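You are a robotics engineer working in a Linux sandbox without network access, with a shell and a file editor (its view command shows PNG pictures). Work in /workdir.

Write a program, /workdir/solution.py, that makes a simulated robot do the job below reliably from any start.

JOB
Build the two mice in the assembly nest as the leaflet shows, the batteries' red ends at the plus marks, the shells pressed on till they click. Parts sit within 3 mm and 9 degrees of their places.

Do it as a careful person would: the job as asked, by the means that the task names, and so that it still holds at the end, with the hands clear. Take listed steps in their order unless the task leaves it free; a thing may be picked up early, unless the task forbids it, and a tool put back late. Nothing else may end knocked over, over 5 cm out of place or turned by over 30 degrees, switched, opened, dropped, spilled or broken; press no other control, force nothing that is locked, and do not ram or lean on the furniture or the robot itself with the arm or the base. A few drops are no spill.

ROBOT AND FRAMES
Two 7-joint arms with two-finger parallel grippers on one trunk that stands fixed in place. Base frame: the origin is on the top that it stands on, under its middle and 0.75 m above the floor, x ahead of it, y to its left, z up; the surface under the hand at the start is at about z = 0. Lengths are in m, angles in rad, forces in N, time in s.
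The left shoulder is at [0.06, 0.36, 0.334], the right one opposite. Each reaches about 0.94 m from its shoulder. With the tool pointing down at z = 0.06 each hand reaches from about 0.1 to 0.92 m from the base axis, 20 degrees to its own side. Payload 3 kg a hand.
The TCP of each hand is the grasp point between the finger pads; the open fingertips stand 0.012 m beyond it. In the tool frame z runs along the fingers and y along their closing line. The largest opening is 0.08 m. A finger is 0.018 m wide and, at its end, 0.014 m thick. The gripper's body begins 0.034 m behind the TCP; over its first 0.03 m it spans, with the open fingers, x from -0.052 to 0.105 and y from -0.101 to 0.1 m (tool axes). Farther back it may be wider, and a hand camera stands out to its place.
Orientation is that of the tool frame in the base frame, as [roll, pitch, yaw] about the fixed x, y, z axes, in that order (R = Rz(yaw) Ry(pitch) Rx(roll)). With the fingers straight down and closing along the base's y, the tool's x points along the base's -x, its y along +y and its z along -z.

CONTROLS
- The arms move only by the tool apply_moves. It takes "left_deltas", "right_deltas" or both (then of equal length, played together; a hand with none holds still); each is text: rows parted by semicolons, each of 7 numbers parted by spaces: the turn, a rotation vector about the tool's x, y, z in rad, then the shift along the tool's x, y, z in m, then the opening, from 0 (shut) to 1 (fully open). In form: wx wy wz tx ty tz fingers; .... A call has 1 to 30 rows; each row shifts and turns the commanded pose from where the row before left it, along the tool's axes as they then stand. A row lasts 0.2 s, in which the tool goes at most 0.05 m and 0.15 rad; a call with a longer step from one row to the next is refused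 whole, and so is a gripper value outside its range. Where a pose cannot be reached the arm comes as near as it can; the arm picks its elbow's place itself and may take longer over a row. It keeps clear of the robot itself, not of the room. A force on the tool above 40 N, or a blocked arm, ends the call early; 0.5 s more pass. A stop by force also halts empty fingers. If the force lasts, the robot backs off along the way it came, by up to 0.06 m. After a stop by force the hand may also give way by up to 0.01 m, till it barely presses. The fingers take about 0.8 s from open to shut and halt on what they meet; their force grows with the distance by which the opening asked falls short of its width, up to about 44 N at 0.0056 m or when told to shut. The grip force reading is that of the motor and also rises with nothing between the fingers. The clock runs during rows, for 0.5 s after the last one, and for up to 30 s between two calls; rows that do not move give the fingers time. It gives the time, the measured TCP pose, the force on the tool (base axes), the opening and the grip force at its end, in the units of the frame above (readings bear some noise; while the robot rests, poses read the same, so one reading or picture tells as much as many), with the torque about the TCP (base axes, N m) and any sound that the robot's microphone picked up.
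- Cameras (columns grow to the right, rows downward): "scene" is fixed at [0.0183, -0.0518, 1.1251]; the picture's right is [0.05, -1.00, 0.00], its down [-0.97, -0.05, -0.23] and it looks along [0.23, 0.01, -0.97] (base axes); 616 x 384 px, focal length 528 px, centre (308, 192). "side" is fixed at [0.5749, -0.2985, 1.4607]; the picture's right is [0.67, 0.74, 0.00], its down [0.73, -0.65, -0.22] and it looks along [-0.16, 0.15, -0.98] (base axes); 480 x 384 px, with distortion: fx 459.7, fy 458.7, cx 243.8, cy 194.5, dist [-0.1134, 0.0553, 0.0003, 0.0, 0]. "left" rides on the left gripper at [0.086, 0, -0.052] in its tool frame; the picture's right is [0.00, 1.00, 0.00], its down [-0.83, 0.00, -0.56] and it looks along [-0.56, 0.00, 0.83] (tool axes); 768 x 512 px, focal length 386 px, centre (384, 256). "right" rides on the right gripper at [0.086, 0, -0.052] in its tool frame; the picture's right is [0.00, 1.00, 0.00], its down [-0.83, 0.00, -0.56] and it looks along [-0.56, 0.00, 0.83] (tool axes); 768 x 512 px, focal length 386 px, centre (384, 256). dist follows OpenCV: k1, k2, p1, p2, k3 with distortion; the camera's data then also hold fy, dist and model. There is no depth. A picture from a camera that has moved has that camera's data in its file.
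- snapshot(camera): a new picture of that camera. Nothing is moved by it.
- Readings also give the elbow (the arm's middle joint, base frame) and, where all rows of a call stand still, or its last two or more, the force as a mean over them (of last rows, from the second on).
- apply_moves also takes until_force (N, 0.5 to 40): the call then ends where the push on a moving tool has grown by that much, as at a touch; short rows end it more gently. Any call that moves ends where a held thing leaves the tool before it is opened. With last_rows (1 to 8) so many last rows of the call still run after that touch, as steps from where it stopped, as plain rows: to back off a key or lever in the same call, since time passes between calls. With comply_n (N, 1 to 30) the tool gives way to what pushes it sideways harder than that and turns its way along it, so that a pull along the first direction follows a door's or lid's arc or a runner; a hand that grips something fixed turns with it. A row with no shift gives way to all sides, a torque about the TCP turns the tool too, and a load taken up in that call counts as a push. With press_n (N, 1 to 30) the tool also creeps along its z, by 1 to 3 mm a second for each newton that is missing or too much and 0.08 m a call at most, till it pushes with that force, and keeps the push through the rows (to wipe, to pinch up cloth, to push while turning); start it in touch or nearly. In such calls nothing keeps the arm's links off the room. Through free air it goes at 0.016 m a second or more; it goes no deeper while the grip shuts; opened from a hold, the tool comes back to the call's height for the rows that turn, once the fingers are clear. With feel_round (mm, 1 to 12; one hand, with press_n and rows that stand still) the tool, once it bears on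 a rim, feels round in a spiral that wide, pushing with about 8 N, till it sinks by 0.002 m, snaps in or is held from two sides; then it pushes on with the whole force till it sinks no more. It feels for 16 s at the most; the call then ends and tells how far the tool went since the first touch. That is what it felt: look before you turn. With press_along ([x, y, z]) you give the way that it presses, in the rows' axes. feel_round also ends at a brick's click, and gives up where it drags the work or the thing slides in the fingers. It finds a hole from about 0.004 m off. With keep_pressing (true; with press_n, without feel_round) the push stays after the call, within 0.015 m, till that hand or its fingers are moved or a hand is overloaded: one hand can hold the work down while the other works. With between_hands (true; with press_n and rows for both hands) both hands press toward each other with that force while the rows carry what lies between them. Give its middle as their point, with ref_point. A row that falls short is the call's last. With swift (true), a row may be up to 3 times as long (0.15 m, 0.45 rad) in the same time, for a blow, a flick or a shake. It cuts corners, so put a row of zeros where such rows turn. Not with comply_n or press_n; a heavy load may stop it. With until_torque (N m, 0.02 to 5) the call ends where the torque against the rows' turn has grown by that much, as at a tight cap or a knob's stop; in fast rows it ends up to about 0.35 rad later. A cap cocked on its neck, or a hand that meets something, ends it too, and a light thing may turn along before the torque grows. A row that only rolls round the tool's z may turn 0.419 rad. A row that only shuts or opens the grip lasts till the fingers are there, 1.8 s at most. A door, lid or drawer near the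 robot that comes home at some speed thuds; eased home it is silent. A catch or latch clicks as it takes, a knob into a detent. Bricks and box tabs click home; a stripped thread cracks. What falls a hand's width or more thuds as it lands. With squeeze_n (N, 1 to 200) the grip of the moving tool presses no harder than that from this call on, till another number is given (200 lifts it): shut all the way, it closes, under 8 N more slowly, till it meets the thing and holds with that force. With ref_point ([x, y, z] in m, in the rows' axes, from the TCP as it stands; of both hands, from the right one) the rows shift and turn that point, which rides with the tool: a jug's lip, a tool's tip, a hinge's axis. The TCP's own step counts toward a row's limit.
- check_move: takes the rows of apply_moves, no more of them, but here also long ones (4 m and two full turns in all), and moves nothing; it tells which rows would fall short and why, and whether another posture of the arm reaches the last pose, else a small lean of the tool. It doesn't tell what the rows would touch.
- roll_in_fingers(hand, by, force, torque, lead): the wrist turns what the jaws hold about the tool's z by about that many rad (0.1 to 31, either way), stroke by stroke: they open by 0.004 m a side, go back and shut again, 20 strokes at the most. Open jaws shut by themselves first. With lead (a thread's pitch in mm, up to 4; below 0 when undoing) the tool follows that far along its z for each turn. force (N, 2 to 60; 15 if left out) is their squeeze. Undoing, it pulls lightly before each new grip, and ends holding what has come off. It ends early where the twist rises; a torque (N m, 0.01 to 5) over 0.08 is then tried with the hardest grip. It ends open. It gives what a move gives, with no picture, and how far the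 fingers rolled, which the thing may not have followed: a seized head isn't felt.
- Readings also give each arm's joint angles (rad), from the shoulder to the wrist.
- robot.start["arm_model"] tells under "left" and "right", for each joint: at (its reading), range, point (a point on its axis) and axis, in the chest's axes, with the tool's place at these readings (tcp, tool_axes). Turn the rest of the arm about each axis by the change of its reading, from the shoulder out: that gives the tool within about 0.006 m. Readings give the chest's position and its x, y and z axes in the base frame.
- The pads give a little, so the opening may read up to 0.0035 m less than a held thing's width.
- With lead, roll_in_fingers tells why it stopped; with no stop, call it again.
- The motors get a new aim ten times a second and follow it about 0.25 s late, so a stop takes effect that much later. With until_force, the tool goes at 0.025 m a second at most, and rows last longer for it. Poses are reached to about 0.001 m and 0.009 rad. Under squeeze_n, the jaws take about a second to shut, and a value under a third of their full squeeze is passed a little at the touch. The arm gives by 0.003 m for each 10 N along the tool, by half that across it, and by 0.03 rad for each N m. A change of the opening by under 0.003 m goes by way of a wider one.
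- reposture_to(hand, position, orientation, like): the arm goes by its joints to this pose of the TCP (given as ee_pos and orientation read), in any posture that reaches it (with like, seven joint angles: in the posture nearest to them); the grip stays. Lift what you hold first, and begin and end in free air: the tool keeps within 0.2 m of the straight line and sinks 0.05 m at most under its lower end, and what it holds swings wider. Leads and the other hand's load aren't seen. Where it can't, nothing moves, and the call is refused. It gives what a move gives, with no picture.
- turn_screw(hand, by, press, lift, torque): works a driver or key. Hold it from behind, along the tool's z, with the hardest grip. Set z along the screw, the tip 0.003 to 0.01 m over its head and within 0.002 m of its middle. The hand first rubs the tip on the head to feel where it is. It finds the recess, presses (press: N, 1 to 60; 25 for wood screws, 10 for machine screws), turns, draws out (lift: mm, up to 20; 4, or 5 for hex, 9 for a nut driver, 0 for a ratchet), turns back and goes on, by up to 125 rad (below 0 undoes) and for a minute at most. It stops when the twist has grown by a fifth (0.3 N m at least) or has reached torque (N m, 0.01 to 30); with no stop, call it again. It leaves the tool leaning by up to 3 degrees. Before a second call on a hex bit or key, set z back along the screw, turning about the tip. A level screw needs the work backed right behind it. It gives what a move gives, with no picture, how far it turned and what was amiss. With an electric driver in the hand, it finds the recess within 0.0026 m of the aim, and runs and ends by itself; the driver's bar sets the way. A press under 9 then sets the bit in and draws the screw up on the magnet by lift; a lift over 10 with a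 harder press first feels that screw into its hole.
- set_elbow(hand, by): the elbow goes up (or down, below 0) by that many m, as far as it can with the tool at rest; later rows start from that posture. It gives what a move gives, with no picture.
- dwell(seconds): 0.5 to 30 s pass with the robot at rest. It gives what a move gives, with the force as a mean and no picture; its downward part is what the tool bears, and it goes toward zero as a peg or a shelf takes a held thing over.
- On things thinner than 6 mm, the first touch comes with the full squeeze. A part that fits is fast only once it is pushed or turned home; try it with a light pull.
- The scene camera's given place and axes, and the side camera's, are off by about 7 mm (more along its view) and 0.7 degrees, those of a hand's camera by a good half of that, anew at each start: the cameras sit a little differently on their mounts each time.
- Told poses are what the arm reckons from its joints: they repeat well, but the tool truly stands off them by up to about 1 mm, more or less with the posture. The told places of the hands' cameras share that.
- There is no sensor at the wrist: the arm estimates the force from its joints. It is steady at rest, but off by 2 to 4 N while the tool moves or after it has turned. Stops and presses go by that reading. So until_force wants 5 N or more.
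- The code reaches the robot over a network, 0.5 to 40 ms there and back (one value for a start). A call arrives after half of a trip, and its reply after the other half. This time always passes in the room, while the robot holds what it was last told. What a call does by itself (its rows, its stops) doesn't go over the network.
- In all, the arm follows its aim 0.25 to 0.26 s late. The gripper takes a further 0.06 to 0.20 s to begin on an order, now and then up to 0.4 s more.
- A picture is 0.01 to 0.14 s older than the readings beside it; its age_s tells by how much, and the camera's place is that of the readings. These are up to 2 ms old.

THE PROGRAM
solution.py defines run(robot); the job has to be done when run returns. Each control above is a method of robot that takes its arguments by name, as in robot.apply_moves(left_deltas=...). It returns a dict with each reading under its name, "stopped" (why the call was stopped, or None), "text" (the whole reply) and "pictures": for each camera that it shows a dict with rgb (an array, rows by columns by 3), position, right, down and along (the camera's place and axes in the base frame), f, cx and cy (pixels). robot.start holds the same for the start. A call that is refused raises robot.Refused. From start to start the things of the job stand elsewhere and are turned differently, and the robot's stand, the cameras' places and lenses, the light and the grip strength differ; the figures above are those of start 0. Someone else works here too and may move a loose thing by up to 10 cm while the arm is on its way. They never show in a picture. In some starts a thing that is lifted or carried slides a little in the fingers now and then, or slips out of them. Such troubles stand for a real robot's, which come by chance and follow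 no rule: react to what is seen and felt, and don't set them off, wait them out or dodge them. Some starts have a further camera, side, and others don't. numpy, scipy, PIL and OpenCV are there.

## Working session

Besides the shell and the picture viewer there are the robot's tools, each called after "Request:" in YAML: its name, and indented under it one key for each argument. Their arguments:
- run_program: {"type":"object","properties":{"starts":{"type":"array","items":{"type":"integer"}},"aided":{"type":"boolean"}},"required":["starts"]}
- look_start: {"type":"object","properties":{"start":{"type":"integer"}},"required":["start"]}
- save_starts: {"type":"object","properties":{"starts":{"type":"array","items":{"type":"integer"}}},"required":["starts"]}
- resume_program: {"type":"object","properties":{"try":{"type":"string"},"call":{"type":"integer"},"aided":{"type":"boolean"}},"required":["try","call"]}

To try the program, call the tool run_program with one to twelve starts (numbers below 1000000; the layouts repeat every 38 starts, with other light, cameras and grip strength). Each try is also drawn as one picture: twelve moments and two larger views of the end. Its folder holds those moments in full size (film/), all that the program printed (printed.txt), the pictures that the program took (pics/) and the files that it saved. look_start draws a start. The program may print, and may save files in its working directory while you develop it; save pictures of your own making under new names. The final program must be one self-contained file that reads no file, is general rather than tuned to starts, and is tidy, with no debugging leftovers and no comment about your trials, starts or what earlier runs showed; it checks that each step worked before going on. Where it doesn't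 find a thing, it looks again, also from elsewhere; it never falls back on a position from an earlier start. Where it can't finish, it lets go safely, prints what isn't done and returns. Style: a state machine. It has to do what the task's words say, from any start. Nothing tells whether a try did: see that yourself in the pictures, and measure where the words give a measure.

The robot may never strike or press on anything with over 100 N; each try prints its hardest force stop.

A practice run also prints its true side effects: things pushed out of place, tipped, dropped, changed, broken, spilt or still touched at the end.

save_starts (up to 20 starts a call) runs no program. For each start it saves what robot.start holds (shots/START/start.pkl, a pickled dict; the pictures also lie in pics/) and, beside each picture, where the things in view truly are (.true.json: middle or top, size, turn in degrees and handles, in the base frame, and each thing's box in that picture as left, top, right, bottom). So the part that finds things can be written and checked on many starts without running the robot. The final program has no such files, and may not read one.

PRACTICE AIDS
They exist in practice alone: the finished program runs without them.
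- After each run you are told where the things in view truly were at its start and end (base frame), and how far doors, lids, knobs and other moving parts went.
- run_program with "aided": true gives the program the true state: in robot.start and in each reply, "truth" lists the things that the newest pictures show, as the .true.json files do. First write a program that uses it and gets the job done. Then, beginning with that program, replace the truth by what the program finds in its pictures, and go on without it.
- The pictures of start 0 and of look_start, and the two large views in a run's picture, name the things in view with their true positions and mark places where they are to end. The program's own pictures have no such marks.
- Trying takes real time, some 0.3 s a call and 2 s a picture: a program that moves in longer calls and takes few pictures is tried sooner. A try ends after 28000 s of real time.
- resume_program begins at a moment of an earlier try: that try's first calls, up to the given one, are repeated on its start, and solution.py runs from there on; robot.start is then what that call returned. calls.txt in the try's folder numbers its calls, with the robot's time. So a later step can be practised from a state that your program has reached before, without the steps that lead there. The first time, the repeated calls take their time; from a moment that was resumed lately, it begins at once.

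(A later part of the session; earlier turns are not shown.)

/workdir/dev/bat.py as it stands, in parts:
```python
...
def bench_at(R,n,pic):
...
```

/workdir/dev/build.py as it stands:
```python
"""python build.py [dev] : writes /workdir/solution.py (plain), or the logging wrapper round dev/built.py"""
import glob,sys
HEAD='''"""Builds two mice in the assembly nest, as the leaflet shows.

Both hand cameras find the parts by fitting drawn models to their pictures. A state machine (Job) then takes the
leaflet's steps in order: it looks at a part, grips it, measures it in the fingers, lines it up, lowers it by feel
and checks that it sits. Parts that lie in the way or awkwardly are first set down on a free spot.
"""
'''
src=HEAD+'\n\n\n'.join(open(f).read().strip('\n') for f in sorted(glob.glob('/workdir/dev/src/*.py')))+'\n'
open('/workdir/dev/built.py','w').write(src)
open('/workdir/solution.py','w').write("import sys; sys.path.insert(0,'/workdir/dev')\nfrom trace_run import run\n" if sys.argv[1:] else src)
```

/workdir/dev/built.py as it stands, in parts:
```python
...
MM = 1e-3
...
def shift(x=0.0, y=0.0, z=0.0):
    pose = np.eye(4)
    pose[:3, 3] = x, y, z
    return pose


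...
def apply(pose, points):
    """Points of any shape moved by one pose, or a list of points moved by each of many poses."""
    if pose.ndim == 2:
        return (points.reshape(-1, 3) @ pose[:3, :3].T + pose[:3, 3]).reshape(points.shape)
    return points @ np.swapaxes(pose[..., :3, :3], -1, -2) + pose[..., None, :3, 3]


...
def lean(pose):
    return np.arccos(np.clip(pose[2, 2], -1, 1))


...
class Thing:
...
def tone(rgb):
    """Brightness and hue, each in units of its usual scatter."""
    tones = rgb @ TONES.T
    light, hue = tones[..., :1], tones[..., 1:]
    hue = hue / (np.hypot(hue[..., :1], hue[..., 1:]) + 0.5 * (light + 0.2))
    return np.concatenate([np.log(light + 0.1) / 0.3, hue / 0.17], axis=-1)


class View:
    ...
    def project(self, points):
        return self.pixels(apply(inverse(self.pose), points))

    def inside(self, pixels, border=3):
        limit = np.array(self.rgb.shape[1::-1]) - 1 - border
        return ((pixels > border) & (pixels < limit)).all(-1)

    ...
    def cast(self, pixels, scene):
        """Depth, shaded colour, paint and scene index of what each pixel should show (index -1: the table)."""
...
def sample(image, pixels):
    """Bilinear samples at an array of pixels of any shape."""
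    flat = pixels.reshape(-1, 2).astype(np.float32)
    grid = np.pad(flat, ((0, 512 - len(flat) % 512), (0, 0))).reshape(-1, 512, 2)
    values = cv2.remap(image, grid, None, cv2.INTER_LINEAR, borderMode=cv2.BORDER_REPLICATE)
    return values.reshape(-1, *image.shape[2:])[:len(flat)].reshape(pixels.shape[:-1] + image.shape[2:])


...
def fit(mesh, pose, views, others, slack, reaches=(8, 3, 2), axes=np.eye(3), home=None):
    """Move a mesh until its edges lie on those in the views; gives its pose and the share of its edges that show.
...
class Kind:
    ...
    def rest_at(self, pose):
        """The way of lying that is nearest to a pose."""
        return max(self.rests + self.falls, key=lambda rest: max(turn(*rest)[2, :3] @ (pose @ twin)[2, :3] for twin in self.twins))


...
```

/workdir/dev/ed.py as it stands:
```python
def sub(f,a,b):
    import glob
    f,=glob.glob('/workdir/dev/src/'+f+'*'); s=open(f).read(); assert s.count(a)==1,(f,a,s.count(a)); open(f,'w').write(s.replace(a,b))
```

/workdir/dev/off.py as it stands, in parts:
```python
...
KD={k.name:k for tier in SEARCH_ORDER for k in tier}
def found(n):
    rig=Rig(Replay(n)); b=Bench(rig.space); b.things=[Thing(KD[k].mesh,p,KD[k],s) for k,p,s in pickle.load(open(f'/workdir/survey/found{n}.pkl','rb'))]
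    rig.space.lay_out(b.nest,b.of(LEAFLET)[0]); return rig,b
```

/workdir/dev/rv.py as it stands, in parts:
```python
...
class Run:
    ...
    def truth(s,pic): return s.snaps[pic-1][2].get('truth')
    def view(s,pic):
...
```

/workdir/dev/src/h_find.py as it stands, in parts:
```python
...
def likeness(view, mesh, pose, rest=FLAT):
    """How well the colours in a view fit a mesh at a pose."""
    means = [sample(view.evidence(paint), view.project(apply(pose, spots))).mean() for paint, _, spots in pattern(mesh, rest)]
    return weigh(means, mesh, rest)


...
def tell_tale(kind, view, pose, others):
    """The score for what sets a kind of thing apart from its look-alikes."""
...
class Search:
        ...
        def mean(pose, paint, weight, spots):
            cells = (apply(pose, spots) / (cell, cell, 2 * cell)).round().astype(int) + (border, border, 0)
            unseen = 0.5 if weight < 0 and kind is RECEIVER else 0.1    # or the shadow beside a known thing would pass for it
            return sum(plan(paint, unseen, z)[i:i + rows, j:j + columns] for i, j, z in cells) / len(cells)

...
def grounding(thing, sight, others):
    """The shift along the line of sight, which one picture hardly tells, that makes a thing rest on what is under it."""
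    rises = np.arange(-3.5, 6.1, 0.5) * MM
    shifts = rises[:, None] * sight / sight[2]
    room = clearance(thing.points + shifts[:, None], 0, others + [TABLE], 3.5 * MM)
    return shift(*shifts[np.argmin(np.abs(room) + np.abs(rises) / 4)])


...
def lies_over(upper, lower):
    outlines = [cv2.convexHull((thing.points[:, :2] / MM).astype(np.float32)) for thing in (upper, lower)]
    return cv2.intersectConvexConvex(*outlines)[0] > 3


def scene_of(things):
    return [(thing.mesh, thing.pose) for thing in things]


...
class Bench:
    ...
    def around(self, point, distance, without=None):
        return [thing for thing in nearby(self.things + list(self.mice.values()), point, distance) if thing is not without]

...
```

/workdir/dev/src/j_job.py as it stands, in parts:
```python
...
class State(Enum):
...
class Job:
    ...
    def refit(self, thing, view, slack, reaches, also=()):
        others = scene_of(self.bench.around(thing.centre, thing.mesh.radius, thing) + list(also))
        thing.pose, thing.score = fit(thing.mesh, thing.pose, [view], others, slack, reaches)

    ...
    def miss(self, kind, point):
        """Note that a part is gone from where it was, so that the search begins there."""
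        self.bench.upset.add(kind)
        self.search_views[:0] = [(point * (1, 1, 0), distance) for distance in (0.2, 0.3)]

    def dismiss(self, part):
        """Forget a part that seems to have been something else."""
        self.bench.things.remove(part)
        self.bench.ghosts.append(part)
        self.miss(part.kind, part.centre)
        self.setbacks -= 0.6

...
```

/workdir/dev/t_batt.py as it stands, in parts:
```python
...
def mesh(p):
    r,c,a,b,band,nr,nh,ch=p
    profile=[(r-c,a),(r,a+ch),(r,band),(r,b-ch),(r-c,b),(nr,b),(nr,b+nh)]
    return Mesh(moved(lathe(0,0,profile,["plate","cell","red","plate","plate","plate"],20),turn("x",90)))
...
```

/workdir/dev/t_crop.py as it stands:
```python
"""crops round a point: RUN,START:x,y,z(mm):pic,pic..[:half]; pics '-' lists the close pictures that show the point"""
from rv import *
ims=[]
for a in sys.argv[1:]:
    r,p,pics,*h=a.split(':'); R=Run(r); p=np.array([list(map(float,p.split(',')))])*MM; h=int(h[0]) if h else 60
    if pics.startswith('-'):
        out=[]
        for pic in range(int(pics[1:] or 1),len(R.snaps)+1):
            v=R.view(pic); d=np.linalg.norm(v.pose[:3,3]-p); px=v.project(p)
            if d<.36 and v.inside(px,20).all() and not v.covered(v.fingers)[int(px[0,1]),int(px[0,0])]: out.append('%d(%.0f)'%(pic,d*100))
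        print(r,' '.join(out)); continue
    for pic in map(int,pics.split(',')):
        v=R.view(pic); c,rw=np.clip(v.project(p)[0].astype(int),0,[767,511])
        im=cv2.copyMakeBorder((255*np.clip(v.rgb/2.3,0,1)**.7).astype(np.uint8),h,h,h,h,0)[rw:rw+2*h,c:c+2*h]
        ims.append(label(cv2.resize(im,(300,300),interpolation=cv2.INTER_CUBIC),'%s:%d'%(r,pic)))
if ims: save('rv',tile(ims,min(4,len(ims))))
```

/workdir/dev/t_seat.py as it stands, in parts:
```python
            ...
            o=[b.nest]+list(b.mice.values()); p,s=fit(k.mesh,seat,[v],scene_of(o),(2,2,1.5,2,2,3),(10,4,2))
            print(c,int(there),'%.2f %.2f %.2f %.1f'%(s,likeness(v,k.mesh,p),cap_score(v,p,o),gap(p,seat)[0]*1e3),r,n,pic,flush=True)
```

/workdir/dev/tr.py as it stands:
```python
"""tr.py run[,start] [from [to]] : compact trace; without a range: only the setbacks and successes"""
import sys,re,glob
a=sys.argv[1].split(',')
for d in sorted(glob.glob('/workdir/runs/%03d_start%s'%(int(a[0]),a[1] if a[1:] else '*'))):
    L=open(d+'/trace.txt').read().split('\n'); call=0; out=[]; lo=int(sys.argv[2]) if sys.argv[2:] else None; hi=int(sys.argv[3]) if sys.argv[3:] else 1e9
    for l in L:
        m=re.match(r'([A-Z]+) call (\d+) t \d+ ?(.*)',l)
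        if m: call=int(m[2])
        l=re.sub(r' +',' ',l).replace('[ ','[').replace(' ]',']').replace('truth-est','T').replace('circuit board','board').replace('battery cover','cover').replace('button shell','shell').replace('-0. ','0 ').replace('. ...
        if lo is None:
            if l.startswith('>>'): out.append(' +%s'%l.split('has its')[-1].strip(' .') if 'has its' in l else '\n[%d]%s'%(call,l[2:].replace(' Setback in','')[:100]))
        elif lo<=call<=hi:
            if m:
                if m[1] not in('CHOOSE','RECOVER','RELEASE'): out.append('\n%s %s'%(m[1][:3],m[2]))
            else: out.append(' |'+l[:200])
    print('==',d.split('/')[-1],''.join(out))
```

```bash
cd /workdir/dev; cat src/c_vision.py; grep -n -B1 -A14 "^PAINTS" src/a_geometry.py; cat bat.py
```

```text
# ---------------------------------------------------------------- pictures and model fitting

TONES = np.array([(0.3, 0.59, 0.11), (-0.36, -0.7, 1.06), (0.9, -0.76, -0.14)], np.float32)  # brightness, two hues
SHADOW = 0.78   # the table's brightness close to a thing
GLOSS = 0.8     # how much of its hue a surface loses when seen at a grazing angle
UNSURE = 0.3    # a step in tone smaller than this may show either way round
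HALO = 0.4      # by so many pixels blur and shadows may swell or shrink an outline
FAINT = 0.16    # the least step in tone that makes an edge
BEARINGS = np.array([turn("z", angle)[:2, 0] for angle in range(0, 180, 18)])


def tone(rgb):
    """Brightness and hue, each in units of its usual scatter."""
    tones = rgb @ TONES.T
    light, hue = tones[..., :1], tones[..., 1:]
    hue = hue / (np.hypot(hue[..., :1], hue[..., 1:]) + 0.5 * (light + 0.2))
    return np.concatenate([np.log(light + 0.1) / 0.3, hue / 0.17], axis=-1)


class View:
    """A white-balanced picture, the pose of its camera, and the fingers that stand in it."""

    def __init__(self, rgb, lens, pose, fingers):
        self.rgb, self.pose, self.fingers = rgb, pose, fingers
        self.focal, self.middle = lens[0], np.array(lens[1:]) - 0.5
        self._evidence = {}

    def evidence(self, paint):
        """For each pixel, the chance that it shows this paint rather than a clearly different one."""
        if paint not in self._evidence:
            tones = tone(PAINT_COLOURS)
            rivals = [0] + [k for k in map(PAINT_NAMES.index, ("black", "white", "blue")) if np.linalg.norm(tones[k] - tones[paint]) > 1.3]
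            self._evidence[paint] = self._nearness(paint) / (sum(map(self._nearness, [paint] + rivals)) + 0.03)
        return self._evidence[paint]

    def _tones(self):
        return cv2.split(tone(self.rgb))

    def _nearness(self, paint):
        spread = 1 + sum((plane - float(value)) ** 2 for plane, value in zip(self._tones, tone(PAINT_COLOURS[paint]))) / 4
        return 1 / (spread * spread * spread)

    def grain(self):
        """For each of the BEARINGS and each pixel, how much plainer an edge close by runs across that bearing than across the others."""
        planes = 0
        for plane, blur in zip(self._tones, (0.8, 1.3)):
            sharp = cv2.GaussianBlur(plane, (0, 0), blur) - cv2.GaussianBlur(plane, (0, 0), 3 * blur)
            right, down = cv2.Sobel(sharp, -1, 1, 0), cv2.Sobel(sharp, -1, 0, 1)
            steepness = right ** 2 + down ** 2 + 1e-9
            plain = steepness / (steepness + 20 * np.median(steepness))
            planes = np.maximum(planes, [plain * ((right * x + down * y) ** 2 / steepness) ** 6 for x, y in BEARINGS.tolist()])
        planes = np.array([cv2.dilate(plane, np.ones((3, 3))) for plane in planes])
        return planes - planes.mean(0)

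    def covered(self, scene):
        """The pixels that these meshes cover, and the picture's border."""
        mask = np.pad(np.zeros(np.array(self.rgb.shape[:2]) - 2, np.uint8), 1, constant_values=1)
        for mesh, pose in scene:
            for points in mesh.solids:
                local = apply(inverse(self.pose) @ pose, points)
                if local[:, 2].max() > 0.02:
                    local[:, 2] = np.maximum(local[:, 2], 0.02)
                    cv2.fillConvexPoly(mask, cv2.convexHull(self.pixels(local).round().astype(np.int32)), 1)
        return cv2.dilate(mask, np.ones((3, 3))) > 0

    def pixels(self, local):
        return self.middle + self.focal * local[..., :2] / np.maximum(local[..., 2:], 1e-3)

    def project(self, points):
        return self.pixels(apply(inverse(self.pose), points))

    def inside(self, pixels, border=3):
        limit = np.array(self.rgb.shape[1::-1]) - 1 - border
        return ((pixels > border) & (pixels < limit)).all(-1)

    def rays(self, pixels):
        return np.c_[(pixels - self.middle) / self.focal, np.ones(len(pixels))]

    def on_level(self, pixels, z):
        """Where the rays through these pixels meet the level z."""
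        rays = self.rays(pixels) @ self.pose[:3, :3].T
        return self.pose[:3, 3] + rays * (z - self.pose[2, 3]) / np.minimum(rays[:, 2:], -1e-3)

    def cast(self, pixels, scene):
        """Depth, shaded colour, paint and scene index of what each pixel should show (index -1: the table)."""
        count = len(pixels)
        depth, owner = np.full(count, np.inf), np.full(count, -1)
        colour, paint = np.full((count, 3), SHADOW), np.zeros(count, int)
        u, v = pixels.astype(np.float32).T
        rays = self.rays(pixels)
        for index, (mesh, pose) in enumerate(scene):
            relative = inverse(self.pose) @ pose
            local = apply(relative, mesh.points)
            normals = mesh.normals @ relative[:3, :3].T
            offset = (normals * local[mesh.faces[:, 0]]).sum(1)
            corners = self.pixels(local)[mesh.faces]
            low, high = corners.min(1).astype(np.float32), corners.max(1).astype(np.float32)
            faces = np.flatnonzero((offset < 0) & (local[mesh.faces, 2].min(1) > 0.01)
                                   & (high > pixels.min(0, initial=1e9)).all(1) & (low < pixels.max(0, initial=-1e9)).all(1))
            if not len(faces):
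                continue
            low, high = low[faces], high[faces]
            near = np.flatnonzero(((pixels > low.min(0)) & (pixels < high.max(0))).all(1))
            nu, nv = u[near, None], v[near, None]
            ray, face = np.nonzero((nu >= low[:, 0]) & (nu <= high[:, 0]) & (nv >= low[:, 1]) & (nv <= high[:, 1]))
            ray, face = near[ray], faces[face]
            spokes = corners[face] - pixels[ray, None]
            ahead = np.roll(spokes, -1, axis=1)
            hit = (spokes[..., 0] * ahead[..., 1] <= spokes[..., 1] * ahead[..., 0]).all(1)
            ray, face = ray[hit], face[hit]
            z = offset[face] / np.minimum((normals[face] * rays[ray]).sum(1), -1e-9)
            order = np.argsort(-z)
            order = order[z[order] < depth[ray[order]]]
            ray, face = ray[order], face[order]
            depth[ray], owner[ray], paint[ray] = z[order], index, mesh.paint[face]
            shaded = PAINT_COLOURS[mesh.paint[face]] * (0.66 + 0.34 * mesh.normals[face] @ pose[2, :3])[:, None]
            sheen = GLOSS * (1 + dot(normals[face], unit(rays[ray])))[:, None] ** 3     # at a grazing angle it mirrors the table
            colour[ray] = shaded + sheen * (shaded.mean(1, keepdims=True) - shaded)
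        return depth, colour, paint, owner


def sample(image, pixels):
    """Bilinear samples at an array of pixels of any shape."""
    flat = pixels.reshape(-1, 2).astype(np.float32)
    grid = np.pad(flat, ((0, 512 - len(flat) % 512), (0, 0))).reshape(-1, 512, 2)
    values = cv2.remap(image, grid, None, cv2.INTER_LINEAR, borderMode=cv2.BORDER_REPLICATE)
    return values.reshape(-1, *image.shape[2:])[:len(flat)].reshape(pixels.shape[:-1] + image.shape[2:])


def contrast(a, b):
    """The step in brightness and hue from colour a to colour b, in proportion to their brightness."""
    return (b - a) @ TONES.T / ((a + b) @ TONES[:1].T / 2 + 0.2)


class Edges:
    """Points on a mesh's visible edges, and how well the picture shows each edge at offsets across it."""

    def __init__(self, view, mesh, pose, others, reach):
        relative = inverse(view.pose) @ pose
        local = apply(relative, mesh.points)
        facing = dot(mesh.normals @ relative[:3, :3].T, local[mesh.faces[:, 0]]) < 0
        one, other = facing[mesh.flanks]
        edges = mesh.edges[((one != other) | (mesh.crease & one)) & (local[mesh.edges, 2].min(1) > 0.01)]
        span = np.diff(view.pixels(local)[edges], axis=1)[:, 0]
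        length = np.linalg.norm(span, axis=1)
        ends = np.cumsum(length)
        spacing = max(1.5, length.sum() / 900)
        along = np.arange(spacing / 2, length.sum(), spacing)
        which = np.searchsorted(ends, along)
        share = 1 - (ends[which] - along) / length[which]
        spots = (local[edges[which]] * np.c_[1 - share, share][..., None]).sum(1)
        inside = view.inside(view.pixels(spots))
        spots, across = spots[inside], unit(span[which[inside]][:, ::-1] * (1, -1))
        keep, step, doubt, outward = self._expect(view, spots, across, [(mesh, pose)] + others)
        spots, across, step, self.outward = spots[keep], across[keep], step[keep], outward[keep]
        self.pixels, self.points, self.across = view.pixels(spots), apply(view.pose, spots), across
        self.worth = np.minimum(np.linalg.norm(step, axis=1), 0.5) * spacing
        flat = across * view.focal / spots[:, 2:]
        self.slopes = np.c_[flat, -dot(flat, spots[:, :2]) / spots[:, 2]] @ view.pose[:3, :3].T  # pixels across per metre
        self.offsets, self.strength = self._scan(view, across, step, doubt[keep], reach)

    @staticmethod
    def _expect(view, spots, across, scene):
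        """Which spots are in sight, the step in tone across each, and how much a reversed step should count, and the way out of the mesh."""
        probes = view.pixels(spots) + np.array([0, -0.9, 0.9])[:, None, None] * across
        depth, colour, paint, owner = (values.reshape(3, len(spots), *values.shape[1:])
                                       for values in view.cast(probes.reshape(-1, 2), scene))
        step, doubt = contrast(colour[1], colour[2]), np.where(paint[1] == paint[2], 0.6, 0.15)
        doubt[np.linalg.norm(step, axis=1) < UNSURE] = 0.8
        faint = np.linalg.norm(step, axis=1) < FAINT
        step[faint], doubt[faint] = (FAINT, 0, 0), 1
        outline = (owner[1] != owner[2]) | (np.abs(np.minimum(depth[1], 9) - np.minimum(depth[2], 9)) > 3 * MM)
        own = (owner[1:] == 0) & (paint[1:] > 0)
        return (depth[0] > spots[:, 2] - 0.4 * MM) & own.any(0) & (outline | ~faint), step, doubt, 1.0 * own[0] - own[1]

    def _scan(self, view, across, step, doubt, reach):
        """Cameras blur hue more than brightness, so steps in hue are taken over a longer stretch."""
        offsets = np.arange(-reach - 3, reach + 3.1, 0.5)
        lines = self.pixels[:, None] + offsets[:, None] * across[:, None]
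        sideways = 0.7 * across[:, None, ::-1] * (1, -1)
        profile = (sample(view.rgb, lines + sideways) + sample(view.rgb, lines - sideways)) / 2 @ TONES.T
        at = {k: profile[:, 5 + k:len(offsets) - 5 + k] for k in range(-5, 6)}
        seen = (at[5] + at[3] - at[-3] - at[-5]) * 0.55
        seen[..., 0] = (at[2] + at[1] - at[-1] - at[-2])[..., 0] * 0.6
        score = dot(seen, unit(step)[:, None])
        trust = np.where(score > 0, 1, doubt[:, None]) * np.abs(score / (np.linalg.norm(seen, axis=-1) + 1e-6)) ** 3
        before, here, after = np.abs([score[:, :-2], score[:, 1:-1], score[:, 2:]])
        peak = (here > before) & (here >= after)
        size = here / (at[0][:, 1:-1, 0] + 0.2) / (0.45 * np.linalg.norm(step, axis=1)[:, None])
        return (offsets[6:-6] + peak * 0.25 * (before - after) / np.minimum(before + after - 2 * here, -1e-9),
                peak * trust[:, 1:-1] * np.minimum(size, 1) ** 2)


def nearest_edges(offsets, strength, moved_by, width):
    """For edge points moved by so many pixels: the way to the best edge in the picture, and its weight."""
    errors = offsets - moved_by[:, None]
    weights = strength / (1 + (errors / width) ** 2) ** 2
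    best = np.arange(len(errors)), weights.argmax(1)
    return errors[best], weights[best]


def best_step(rows, strength, worth, stiffness, drift, reach):
    """The step that lays most edge points on edges, out of many random ones; rows turn a step into pixels."""
    width = max(reach / 5, 0.8)
    shifts = np.arange(-int(4 * width), int(4 * width) + 1)
    soft = ndimage.grey_dilation(np.log(strength + 1e-6), structure=-np.log(1 + (shifts[None] / 2 / width) ** 2), mode="nearest")
    soft = np.pad(np.exp(soft) * worth[:, None] * width / 8, ((0, 0), (1, 1))).astype(np.float32)
    scatter = np.linalg.cholesky(np.linalg.inv(np.diag(stiffness) + rows.T @ rows / len(rows) / (reach / 2.5) ** 2)).T
    random, best = np.random.default_rng(0), np.zeros((1, 7))
    for scale in (1, 0.5, 0.3, 0.15):
        steps = np.vstack([best, random.choice(best, 40 * reach) + scale * random.normal(size=(40 * reach, 7)) @ scatter])
        cells = np.clip((steps @ rows.T + reach) * 2 + 1.5, 0, soft.shape[1] - 1).astype(int)
        gain = soft[np.arange(len(rows)), cells].sum(1) - (steps + drift) ** 2 @ stiffness / 2
        best = steps[np.argsort(-gain)[:10]]
    return best[0]


def fit(mesh, pose, views, others, slack, reaches=(8, 3, 2), axes=np.eye(3), home=None):
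    """Move a mesh until its edges lie on those in the views; gives its pose and the share of its edges that show.

    slack holds the expected errors of home (the given pose by default): three shifts in mm and three turns
    in degrees about the mesh's middle, along the axes. Each round looks so many pixels to either side.
    """
    home = pose if home is None else home
    stiffness = 1 / np.r_[np.array(slack) * np.repeat([MM, DEG], 3), HALO] ** 2
    for reach in reaches:
        found = [Edges(view, mesh, pose, others + view.fingers, reach) for view in views]
        points, slopes, outward, worth, offsets, strength = (np.concatenate([getattr(edges, name) for edges in found]) for name in (
            "points", "slopes", "outward", "worth", "offsets", "strength"))
        if len(points) < 10:
            return pose, 0.0
        centre = apply(pose, mesh.centre)
        rows = np.c_[slopes @ axes, np.cross(points - centre, slopes) @ axes, outward]
        drift = np.r_[(centre - apply(home, mesh.centre)) @ axes, step_of(pose @ inverse(home))[3:] @ axes, 0]
        step = best_step(rows, strength, worth, stiffness, drift, reach) if reach > 2 else np.zeros(7)
        for width in np.array([2, 1.4, 1, 1]) * max(reach / 5, 0.8):
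            errors, weights = nearest_edges(offsets, strength, rows @ step, width)
            weights *= worth / 4 / width
            normal = np.diag(stiffness) + rows.T @ (rows * weights[:, None])
            step = step + np.linalg.solve(normal, rows.T @ (weights * errors) - stiffness * (drift + step))
        pose = about(centre, pose_of((step[:6].reshape(2, 3) @ axes.T).ravel())) @ pose
    return pose, nearest_edges(offsets, strength, rows @ step, 2.0)[1] @ worth / worth.sum()
83-
84:PAINTS = {  # colours in proportion to the table's
85-    "table": (1.0, 1.0, 1.0), "white": (1.55, 1.56, 1.72), "blue": (0.58, 0.92, 1.62),
86-    "green": (0.32, 0.66, 0.45), "red": (1.6, 0.5, 0.44), "lens": (0.68, 0.3, 0.3),
87-    "black": (0.42, 0.44, 0.49), "hole": (0.3, 0.31, 0.35), "cream": (1.6, 1.6, 1.55),
88-    "gold": (1.2, 1.05, 0.72), "steel": (1.35, 1.35, 1.38), "plate": (1.2, 1.25, 1.34),
89-    "slate": (0.58, 0.62, 0.72), "tyre": (1.15, 1.17, 1.27), "cell": (0.41, 0.68, 1.44),
90-    "mint": (0.72, 1.04, 0.88), "dim white": (1.08, 1.1, 1.24), "dim blue": (0.38, 0.62, 1.12),
91-    "rubber": (0.7, 0.72, 0.78), "finger": (2.2, 2.3, 2.5), "paper": (1.6, 1.63, 1.7),
92-}
93-PAINT_NAMES = list(PAINTS)
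94-PAINT_COLOURS = np.array(list(PAINTS.values()))
95-
96-
97-def loft(rings, paint, capped=True):
98-    """A skin over rings of equal length, which run anticlockwise about the way the skin grows.
"""bench_at(R,n,pic): the bench roughly as the program knew it when it took a picture"""
from rv import *
import re
def built_at(R,pic):
    out=[]
    for l in open(R.dir+'/trace.txt'):
        m=re.search(r'pic (\d+)',l)
        if m and int(m[1])>=pic: break
        m=re.match(r'>> The (\w+) mouse has its (.*)\.',l)
        if m: out.append((m[1],KD[m[2]]))
    return out
def bench_at(R,n,pic):
    rig,b=found(n%38)
    for f in R.fits:
        if f[2]=='nest' and f[0]<=pic: b.nest.pose=f[4]
    T=[t for i in range(pic) for t in R.truth(i+1) or []]
    for c,k in built_at(R,pic):
        if c in b.mice: b.mice[c].mesh=b.mice[c].mesh.joined(k.mesh,k.seat)
        else: b.mice[c]=Thing(k.mesh,b.nest.pose@k.seat,k)
        b.built.append(Thing(k.mesh,b.mice[c].pose@k.seat,k))
    for c,m in b.mice.items():
        for f in R.fits:
            if f[0]<=pic and f[2]==m.kind.name and f[3] is not None: m.pose=f[4]
    now=[t for t in R.truth(pic) if 'centre' in t]
    b.things=[t for t in b.things if not t.kind.grips or any(u['name']==TN[t.kind.name] and np.linalg.norm(u['centre']-t.centre)<.006 for u in now)]
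    return rig,b
def nearest_truth(R,pic,thing):
    c=[u for u in R.truth(pic) or [] if u['name']==TN.get(thing.kind.name) and 'centre' in u]
    return min(c,key=lambda u:np.linalg.norm(u['centre']-thing.centre),default=None)
```

```bash
cd /workdir/dev; export OMP_NUM_THREADS=1; ls -d ../runs/03[0-4]*/ | wc -l; cat > q4.py <<'E'
from bat import *
def novelty(view,mesh,pose,others):
    outline=view.project(apply(pose,mesh.points)); lo,hi=outline.min(0),outline.max(0)
    grid=np.stack(np.meshgrid(*np.linspace(lo,hi,30).T),-1).reshape(-1,2); grid=grid[view.inside(grid)]
    if len(grid)<20: return 0,0
    depth,colour,_,_=view.cast(grid,[(mesh,pose)]); behind,known,_,own=view.cast(grid,S.scene_of(others)+view.fingers)
    seen=S.tone(S.sample(view.rgb,grid)); mis=lambda c:np.minimum(np.linalg.norm(seen-S.tone(c),axis=1),2)
    body=np.isfinite(depth); vis=depth<behind
    return ((mis(known)-mis(colour))*vis)[body].mean(), vis.sum()/body.sum()
for r in sys.argv[1:]:
    R=Run(r); n=int(r.split(',')[1]); cache={}
    for f in R.fits:
        k=KD[f[2]]
        if not f[1].endswith('found') or not k.grips or f[0]<10: continue
        pic=f[0]; p=f[4]; c=apply(p,k.mesh.centre)
        us=[u for u in R.truth(pic) if u['name']==TN[k.name]]; err=min([np.linalg.norm(u['centre']-c)*1e3 for u in us]+[999])
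        if pic not in cache: cache={pic:(R.view(pic),bench_at(R,n,pic)[1])}
        v,b=cache[pic]; o=[t for t in b.around(c,k.mesh.radius) if t.kind is not k or t in b.mice.values()]
        if err<6 and not S.lies_over(Thing(k.mesh,p,k),b.nest) and lean(p)<.1: continue
        q,e=fit(k.mesh,p,[v],S.scene_of(o),(.1,.1,.1,.1,.1,.1),(2,)); rest=k.rest_at(p)
        print(r,pic,f[1][:4],k.name.replace(' ','_'),'%s%s'%rest if len(rest[0])==1 else 'xy','%.0f %.2f %.2f %.2f'%(err,e,S.likeness(v,k.mesh,p,rest),S.tell_tale(k,v,p,o)),'%.2f %.2f'%novelty(v,k.mesh,p,o+b.space.stands),flush=True)
E
L=$(ls -d ../runs/03[2-4]*/rec.pkl | sed -E 's/.*runs\/0*([0-9]+)_start([0-9]+).*/\1,\2/'); echo $L; A=$(echo $L | tr ' ' '\n' | awk 'NR%2'); B=$(echo $L | tr ' ' '\n' | awk 'NR%2==0'); (timeout 400 python q4.py $A > /tmp/n1.txt 2>/tmp/e1 & timeout 400 python q4.py $B > /tmp/n2.txt 2>/tmp/e2; wait); tail -2 /tmp/e1 /tmp/e2; cat /tmp/n1.txt /tmp/n2.txt > /tmp/n.txt; wc -l /tmp/n.txt
```

```text
44
32,105 32,111 32,127 32,388 32,389 32,390 32,391 32,392 32,393 32,72 32,94 32,99 33,394 33,395 33,396 33,398 33,399 33,402 33,403 33,405 34,399 34,407 34,410 34,412 34,413 34,416 34,418 34,421
427 /tmp/n.txt
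tail: option used in invalid context -- 2
```

```bash
cd /workdir/dev; cat /tmp/e1 /tmp/e2 | tail -3; python - <<'E'
import numpy as np,collections
rows=[l.split() for l in open('/tmp/n.txt')]
g=collections.defaultdict(list)
for r in rows:
    k=r[3].replace('battery_cover','shell').replace('button_shell','shell'); err,e,l,t,nv,vis=map(float,r[5:])
    cls='true' if err<6 else 'near' if err<15 else 'ghost'
    g[k,cls].append((e+l+t,nv,vis))
for k in sorted(g):
    a=np.array(g[k]); q=lambda i:np.round(np.percentile(a[:,i],[0,10,50,90,100]),2)
    print('%-14s %-5s n%3d'%(*k,len(a)),'score',q(0),'nov',q(1),'vis',q(2)[[0,1,2]])
E
echo; awk '$4~/shell|cover/ && $6<6 && $10<0.45' /tmp/n.txt | head -20; echo; awk '$4~/shell|cover/ && $6>=15 && $10>0.15' /tmp/n.txt | head -20
```

```text
battery        true  n 39 score [1.04 1.15 1.47 1.52 1.56] nov [0.62 0.65 0.89 1.3  1.44] vis [0.63 0.82 0.85]
blue_base      true  n 29 score [1.24 1.26 1.27 1.44 1.5 ] nov [0.79 0.82 0.86 1.16 1.5 ] vis [1. 1. 1.]
blue_shell     ghost n 38 score [0.61 0.62 0.8  1.2  1.37] nov [-0.23 -0.16  0.1   1.16  1.24] vis [0.23 0.45 0.99]
blue_shell     near  n  7 score [0.66 0.71 0.82 0.9  0.94] nov [0.19 0.36 0.52 0.62 0.69] vis [0.71 0.79 1.  ]
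blue_shell     true  n 25 score [0.82 1.14 1.32 1.56 1.62] nov [0.45 0.8  1.21 1.31 1.44] vis [0.49 0.99 1.  ]
circuit_board  ghost n  7 score [0.43 0.45 0.67 0.74 0.75] nov [-0.13  0.01  0.57  0.9   1.12] vis [0.9  0.95 1.  ]
circuit_board  near  n  3 score [0.53 0.53 0.55 0.62 0.64] nov [0.03 0.03 0.04 0.05 0.05] vis [1. 1. 1.]
circuit_board  true  n 45 score [0.53 0.75 1.25 1.4  1.42] nov [-0.1   0.27  0.88  1.15  1.45] vis [1. 1. 1.]
receiver       ghost n 13 score [-0.55  0.86  0.92  1.07  1.18] nov [-1.16  0.71  0.85  1.05  1.07] vis [1. 1. 1.]
receiver       near  n 15 score [-0.04  0.06  1.01  1.15  1.2 ] nov [0.05 0.12 0.28 0.56 1.34] vis [1. 1. 1.]
receiver       true  n 37 score [-0.06  1.15  1.31  1.45  1.63] nov [0.13 0.48 0.93 1.34 1.51] vis [1. 1. 1.]
wheel          ghost n 68 score [-0.08  0.29  0.48  0.78  1.16] nov [-0.52 -0.25  0.02  0.64  1.12] vis [0.   0.03 0.32]
wheel          near  n  1 score [0.97 0.97 0.97 0.97 0.97] nov [0.13 0.13 0.13 0.13 0.13] vis [0.94 0.94 0.94]
wheel          true  n  2 score [1.07 1.07 1.08 1.09 1.09] nov [0.15 0.23 0.54 0.84 0.92] vis [0.75 0.78 0.88]
white_base     true  n  8 score [1.27 1.28 1.4  1.42 1.42] nov [0.65 0.7  0.96 1.17 1.21] vis [1. 1. 1.]
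white_shell    ghost n 72 score [0.08 0.37 0.79 1.02 1.17] nov [-0.49 -0.39 -0.29 -0.09  0.06] vis [0.   0.83 0.98]
white_shell    near  n  2 score [1.05 1.05 1.07 1.09 1.09] nov [0.28 0.4  0.86 1.33 1.45] vis [1. 1. 1.]
white_shell    true  n 16 score [0.98 1.02 1.16 1.52 1.69] nov [-0.04  0.32  0.66  1.11  1.5 ] vis [0.86 1.   1.  ]

33,399 93 sear white_button_shell y0 4 0.77 0.50 -0.00 0.30 0.99
33,399 94 exam white_button_shell y0 1 0.87 0.52 -0.00 0.34 1.00
34,407 103 exam white_button_shell y0 1 0.88 0.22 -0.00 -0.04 1.00

34,410 138 exam blue_battery_cover y0 23 0.63 0.74 -0.00 0.80 1.00
34,412 105 exam blue_button_shell y164 17 0.38 0.44 0.00 0.48 0.69
34,412 111 sear blue_button_shell y164 62 0.30 0.44 0.00 0.17 0.87
34,412 120 sear blue_button_shell y-90 27 0.24 0.68 0.00 0.72 0.99
34,412 121 exam blue_button_shell y-90 28 0.24 0.58 0.00 0.35 0.99
34,412 128 exam blue_button_shell y164 17 0.30 0.53 0.00 0.50 0.71
34,412 141 exam blue_button_shell y164 17 0.16 0.54 0.00 0.37 0.58
34,412 145 sear blue_button_shell y-90 27 0.26 0.68 0.00 0.70 1.00
34,412 146 exam blue_button_shell y-90 31 0.25 0.60 0.00 0.35 1.00
34,412 162 sear blue_button_shell y-90 536 0.15 0.80 0.00 1.12 1.00
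34,412 163 exam blue_button_shell y-90 536 0.24 0.83 0.00 1.24 1.00
34,412 164 exam blue_button_shell y-90 534 0.33 0.76 0.00 1.23 1.00
34,412 168 exam blue_button_shell y-90 536 0.25 0.82 0.00 1.17 1.00
34,412 169 exam blue_button_shell y-90 574 0.29 0.74 0.00 1.16 1.00
34,412 170 exam blue_button_shell y-90 541 0.28 0.80 0.00 1.09 1.00
34,412 172 sear blue_button_shell y-90 576 0.28 0.72 0.00 1.17 1.00
34,412 173 exam blue_button_shell y-90 578 0.24 0.76 0.00 1.14 1.00
```

```bash
cd /workdir/dev; export OMP_NUM_THREADS=1; python tr.py 34,413 535 1200 | cut -c1-240 | sed -E 's/refit (white|blue) base [^|]*\|//g' | cut -c1-170| head -50; grep "^34,413" /tmp/n.txt | grep receiver | head -20; python t_crop.py 34,413:293,183,16:86,87,88,89:50
```

```text
== 034_start413 
SEA 535 | found white shell 1.55 pic 97
SEA 537 | found holder 1.46; white shell 1.49; receiver 0.87 pic 98
EXA 539 |  found white shell 1.37; receiver 0.88 pic 99 |>> Setback in EXAMINE: what seemed to be a receiver doesn't look like one from close by
SEA 545 | found white shell 1.38 pic 100
SEA 547 | found holder 1.23; white shell 1.43; blue shell 1.17 pic 101
SEA 549 | found holder 1.30; blue shell 1.42; blue cover 1.38 pic 102
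SEA 552 | found holder 1.49 pic 103
SEA 555 | found blue cover 1.47; blue shell 1.30 pic 104
SEA 559 | found holder 1.37; white cover 1.51 pic 105
SEA 564 | found white cover 1.66 pic 106
SEA 568 | found holder 1.31; receiver 0.98 pic 107
EXA 575 | found pic 108 |>> Setback in EXAMINE: the receiver isn't where it was
SEA 577 | found pic 109
SEA 579 | found receiver 0.90 pic 110
EXA 581 | found pic 111 |>> Setback in EXAMINE: the receiver isn't where it was
SEA 586 | found receiver 0.86 pic 112
EXA 588 | found receiver 0.92 pic 113 |>> Setback in EXAMINE: the receiver seems to lie elsewhere
EXA 590 | found receiver 1.10 pic 114 |>> Setback in EXAMINE: the receiver seems to lie elsewhere
EXA 592 | found receiver 1.02 pic 115 |>> Setback in EXAMINE: the receiver seems to lie elsewhere
EXA 597 | found receiver 0.92 pic 116 |>> Setback in EXAMINE: the receiver seems to lie elsewhere
EXA 599 | found pic 117 |>> Setback in EXAMINE: the receiver isn't where it was
SEA 606 | found pic 118
SEA 608 | found receiver 0.91 pic 119
EXA 610 | found receiver 0.97 pic 120
PLA 612 | pick left grip 5 cost 1.1 total 11.2 gap 12 [312 -463.2 9.1] ['white'] [1 1.2 0.4 0.9 0 0.6 -0.8] 
GRA 612 | refit receiver [-0.3 -0.8 0 0 0 0.1] 0.16 pic 121  |>> Setback in GRASP: the receiver doesn't show where it lay
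SEA 620 | found pic 122
SEA 624 | found receiver 0.93 pic 123
EXA 626 | found receiver 1.19 pic 124 |>> Setback in EXAMINE: the receiver seems to lie elsewhere
EXA 628 | found receiver 1.06 pic 125 |>> Setback in EXAMINE: the receiver seems to lie elsewhere
EXA 632 | found receiver 0.86 pic 126 |>> Setback in EXAMINE: the receiver seems to lie elsewhere
EXA 639 | found pic 127 |>> Setback in EXAMINE: the receiver isn't where it was
FIN 641 |>> Not built in: the white mouse's receiver, the white mouse's white shell, the blue mouse's blue shell, the white mouse's white cover, the blue mouse's blue cov
34,413 85 sear receiver x90 8 0.57 0.49 -0.05 0.51 1.00
34,413 86 exam receiver x90 2 0.80 0.50 -0.08 0.56 1.00
34,413 87 exam receiver x90 2 0.76 0.46 -0.10 0.62 1.00
34,413 89 exam receiver x90 6 0.28 0.36 -0.44 0.24 1.00
34,413 91 sear receiver y90 11 0.29 0.25 -0.34 0.10 1.00
34,413 92 exam receiver x90 4 0.19 0.19 -0.44 0.13 1.00
34,413 94 sear receiver y90 11 0.26 0.24 -0.38 0.16 1.00
34,413 95 exam receiver y90 11 0.24 0.21 -0.34 0.26 1.00
34,413 98 sear receiver y90 11 0.28 0.19 -0.45 0.17 1.00
34,413 99 exam receiver y90 11 0.17 0.26 -0.47 0.19 1.00
34,413 107 sear receiver y0 551 0.43 0.66 -0.10 0.73 1.00
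34,413 110 sear receiver y0 577 0.55 0.63 -0.28 0.95 1.00
34,413 112 sear receiver y0 564 0.52 0.75 -0.41 1.04 1.00
34,413 113 exam receiver y0 556 0.49 0.47 -0.04 0.86 1.00
34,413 114 exam receiver y0 562 0.50 0.62 -0.07 0.92 1.00
34,413 115 exam receiver y0 575 0.50 0.64 -0.12 0.80 1.00
34,413 116 exam receiver y0 591 0.52 0.62 -0.22 0.79 1.00
34,413 119 sear receiver y0 999 0.58 0.63 -0.29 0.70 1.00
34,413 120 exam receiver y0 999 0.51 0.70 -0.25 1.07 1.00
34,413 123 sear receiver y0 999 0.00 0.00 -0.55 -1.16 1.00
```

View /workdir/v/rv.png

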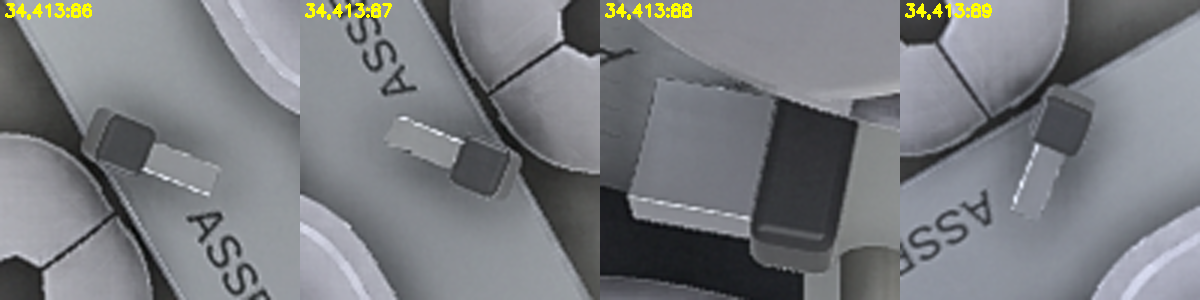

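```bash
cd /workdir/dev; export OMP_NUM_THREADS=1; cp -r src src_bak9; cat > e1.py <<'E'
from ed import sub
sub('h_','''def tell_tale(kind, view, pose, others):''','''def novelty(view, thing, others):
    """How much better the colours of a view fit with a thing than with only the known things in its place."""
    outline = view.project(thing.points)
    grid = np.stack(np.meshgrid(*np.linspace(outline.min(0), outline.max(0), 30).T), -1).reshape(-1, 2)
    (depth, colour, _, _), (behind, known, _, _) = (view.cast(grid, scene) for scene in (scene_of([thing]), scene_of(others) + view.fingers))
    misfit, without = (np.minimum(np.linalg.norm(tone(sample(view.rgb, grid)) - tone(rgb), axis=1), 2) for rgb in (colour, known))
    return (without - misfit)[(depth < behind) & view.inside(grid)].sum() / (np.isfinite(depth).sum() + 1)


def tell_tale(kind, view, pose, others):''')
sub('h_','''                best.pose = grounding(best, toward, others) @ best.pose
''','''                best.pose = grounding(best, toward, others) @ best.pose
        if self.supports and kind.clicks:   # or a mouse of its colour would pass for a fallen shell
            best.score += np.clip(0.7 * novelty(views[0], best, others), -0.3, 0.2)
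''')
sub('j_','''                self.setbacks += 1
                state = State.RECOVER''','''                self.setbacks += 0.4 if state is State.EXAMINE else 1
                state = State.RECOVER''')
sub('j_','''        self.miss(part.kind, part.centre)
        self.setbacks -= 0.6
''','''        self.miss(part.kind, part.centre)
        self.second_views = []
''')
sub('j_','''        score = part.score + (not part.kind.clicks and tell_tale(part.kind, view, part.pose, self.bench.around(part.centre, 0.02, part)))
''','''        others = self.bench.around(part.centre, 0.02, part)
        score = part.score + (0 if part.kind.clicks else max(tell_tale(part.kind, view, part.pose, others), -0.25))
''')
sub('j_','''            if self.second_views and part.kind in self.bench.upset:
                self.dismiss(part)
            part.pose, self.second_views = before, [view]
''','''            part.pose = before
            if self.second_views and part.kind in self.bench.upset:
                self.dismiss(part)
            else:
                self.second_views = [view]
''')
sub('j_','''    def refresh(self, view, point, reach, stale=()):''','''    def refit_host(self, host, view, also=()):
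        """Fit a mouse or the nest afresh; where it shows badly it may have been nudged, so try round about as well."""
        home, fits = host.pose, []
        for x, y in ((0, 0), (-2.5, 0), (2.5, 0), (0, -2.5), (0, 2.5)):
            host.pose = shift(x * MM, y * MM) @ home
            self.refit(host, view, (1.5, 1.5, 0.6, 0.3, 0.3, 1), (8, 4, 2), also)
            fits.append((host.score - 0.1 * bool(x or y), host.pose))
            if fits[0][0] > 0.25:
                break
        host.score, host.pose = max(fits, key=lambda found: found[0])

    def refresh(self, view, point, reach, stale=()):''')
sub('j_','''            self.refit(put.host, view, (1.5, 1.5, 0.6, 0.3, 0.3, 1), (8, 4, 2), [self.part])''','''            self.refit_host(put.host, view, [self.part])''')
sub('j_','''        self.refit(put.host, view, (1.5, 1.5, 0.6, 0.3, 0.3, 1), (8, 4, 2))
        part.pose = put.target''','''        self.refit_host(put.host, view)
        part.pose = put.target''')
E
python e1.py; python build.py dev; cat > q5.py <<'E'
from rv import *
import re
for r in sys.argv[1:]:
    R=Run(r); prev={}
    for f in R.fits:
        if f[3] is None: continue
        p0=prev.get(f[2]); prev[f[2]]=f[4]
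        if p0 is None or not f[1].startswith(('align','check')): continue
        v=R.view(f[0]); o=[(KD[n].mesh,p) for n,p in f[8]]
        us=[u for u in R.truth(f[0]) if u['name']==TN[f[2]]]
        out=[]
        for x,y in ((0, 0), (-2.5, 0), (2.5, 0), (0, -2.5), (0, 2.5)):
            q,e=fit(f[3],shift(x*MM,y*MM)@p0,[v],o,(1.5, 1.5, 0.6, 0.3, 0.3, 1), (8, 4, 2))
            out.append((e,np.linalg.norm((q[:3,3]-us[0]['centre'])[:2])*1e3))
            if out[0][0]>.25: break
        if len(out)>1: print(r,f[0],f[1],f[2],' '.join('%.2f/%.1f'%a for a in out),flush=True)
E
(timeout 200 python q5.py 34,418 34,410 32,72 32,94 32,99 & timeout 200 python q5.py 34,407 34,421 34,416 32,105 32,111 32,127; wait) | head -40; python t_crop.py 34,412:365,-50,32:105,120,121,128:110
```

```text
34,407 113 check refit white base 0.14/0.1 0.13/0.6 0.13/1.1 0.10/1.4 0.11/1.3
34,418 80 check refit white base 0.14/0.6 0.14/0.7 0.14/0.5 0.13/0.7 0.14/0.6
34,407 126 check refit blue base 0.21/0.5 0.20/0.6 0.20/0.4 0.21/0.6 0.20/0.3
34,418 96 align refit blue base 0.14/3.8 0.28/0.5 0.14/3.9 0.14/4.0 0.11/2.8
34,418 97 check refit blue base 0.05/2.6 0.06/1.3 0.05/4.6 0.05/3.9 0.07/1.4
34,418 132 check refit blue base 0.14/1.0 0.15/1.0 0.14/0.8 0.15/0.9 0.16/0.9
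34,418 149 check refit blue base 0.13/0.9 0.12/1.0 0.10/0.3 0.13/0.9 0.05/1.3
34,421 96 check refit white base 0.14/0.2 0.15/0.3 0.13/1.3 0.13/0.6 0.15/0.2
34,418 150 check refit blue base 0.15/0.4 0.15/0.4 0.16/0.3 0.15/0.4 0.15/0.4
34,421 97 check refit white base 0.19/0.4 0.19/0.5 0.18/1.4 0.19/0.6 0.19/0.4
34,418 151 check refit blue base 0.15/0.5 0.14/0.5 0.14/0.4 0.15/0.5 0.14/0.5
34,421 107 check refit blue base 0.12/0.9 0.13/0.9 0.12/0.6 0.12/0.8 0.12/1.0
34,418 166 check refit blue base 0.13/0.6 0.08/2.8 0.13/0.5 0.12/0.5 0.13/0.6
34,421 116 check refit blue base 0.14/0.7 0.14/0.7 0.12/2.0 0.11/2.2 0.14/0.7
34,418 167 check refit blue base 0.15/0.1 0.15/0.1 0.15/0.0 0.15/0.1 0.14/0.1
34,418 168 check refit blue base 0.14/0.4 0.14/0.4 0.14/0.3 0.16/0.4 0.15/0.4
34,418 174 check refit blue base 0.15/0.5 0.16/0.6 0.15/0.4 0.15/0.5 0.15/0.5
34,418 175 check refit blue base 0.15/0.2 0.16/0.3 0.15/0.1 0.15/0.3 0.15/0.2
34,416 88 check refit white base 0.18/0.4 0.18/0.6 0.18/0.3 0.18/0.4 0.18/0.6
34,416 89 check refit white base 0.22/0.3 0.22/0.4 0.22/0.3 0.22/0.3 0.22/0.3
34,418 189 check refit blue base 0.16/0.4 0.16/0.4 0.16/0.4 0.16/0.4 0.16/0.4
34,416 102 check refit blue base 0.10/0.5 0.10/0.5 0.10/0.9 0.10/0.3 0.09/0.6
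34,418 190 check refit blue base 0.15/0.5 0.15/0.4 0.15/0.5 0.15/0.5 0.15/0.5
34,416 111 check refit blue base 0.13/0.4 0.13/0.4 0.13/0.4 0.13/0.4 0.13/0.4
34,418 200 check refit blue base 0.15/0.2 0.15/0.2 0.15/0.2 0.15/0.2 0.15/0.2
34,418 201 check refit blue base 0.14/0.2 0.14/0.3 0.14/0.2 0.14/0.2 0.14/0.3
32,105 70 check refit blue base 0.08/0.4 0.08/0.4 0.07/0.7 0.07/0.3 0.07/0.7
32,105 75 check refit white base 0.15/1.4 0.16/1.5 0.16/0.3 0.15/0.3 0.15/1.4
32,105 85 check refit blue base 0.15/1.3 0.15/1.3 0.15/1.3 0.15/1.3 0.15/1.3
32,111 83 check refit white base 0.17/0.2 0.17/0.2 0.17/0.1 0.17/0.2 0.17/0.2
34,410 116 check refit blue base 0.09/0.7 0.09/0.1 0.08/1.8 0.08/0.7 0.08/0.2
32,111 97 check refit blue base 0.15/0.9 0.16/0.9 0.16/0.8 0.15/0.9 0.16/0.9
34,410 133 check refit white base 0.16/0.3 0.15/0.4 0.16/1.2 0.16/0.3 0.15/0.3
34,410 190 check refit blue base 0.24/0.5 0.24/0.5 0.17/0.2 0.25/0.5 0.18/0.6
32,127 97 check refit white base 0.16/0.7 0.17/0.8 0.16/0.7 0.16/0.7 0.16/0.7
32,72 70 check refit white base 0.18/1.1 0.18/1.2 0.18/0.9 0.18/1.1 0.18/0.9
32,127 107 check refit blue base 0.14/1.2 0.13/1.1 0.11/0.6 0.12/1.0 0.13/1.2
32,72 95 check refit blue base 0.14/1.7 0.13/1.8 0.11/0.5 0.13/1.6 0.14/1.8
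32,94 75 check refit blue base 0.09/0.3 0.08/2.1 0.09/0.4 0.08/2.0 0.09/0.4
32,94 89 check refit blue base 0.21/1.0 0.23/1.7 0.21/1.0 0.19/1.1 0.23/1.5
Traceback (most recent call last):
  File "/workdir/dev/q5.py", line 16, in <module>
    if len(out)>1: print(r,f[0],f[1],f[2],' '.join('%.2f/%.1f'%a for a in out),flush=True)
                   ~~~~~^^^^^^^^^^^^^^^^^^^^^^^^^^^^^^^^^^^^^^^^^^^^^^^^^^^^^^^^^^^^^^^^^^
BrokenPipeError: [Errno 32] Broken pipe
Exception ignored on flushing sys.stdout:
BrokenPipeError: [Errno 32] Broken pipe
```

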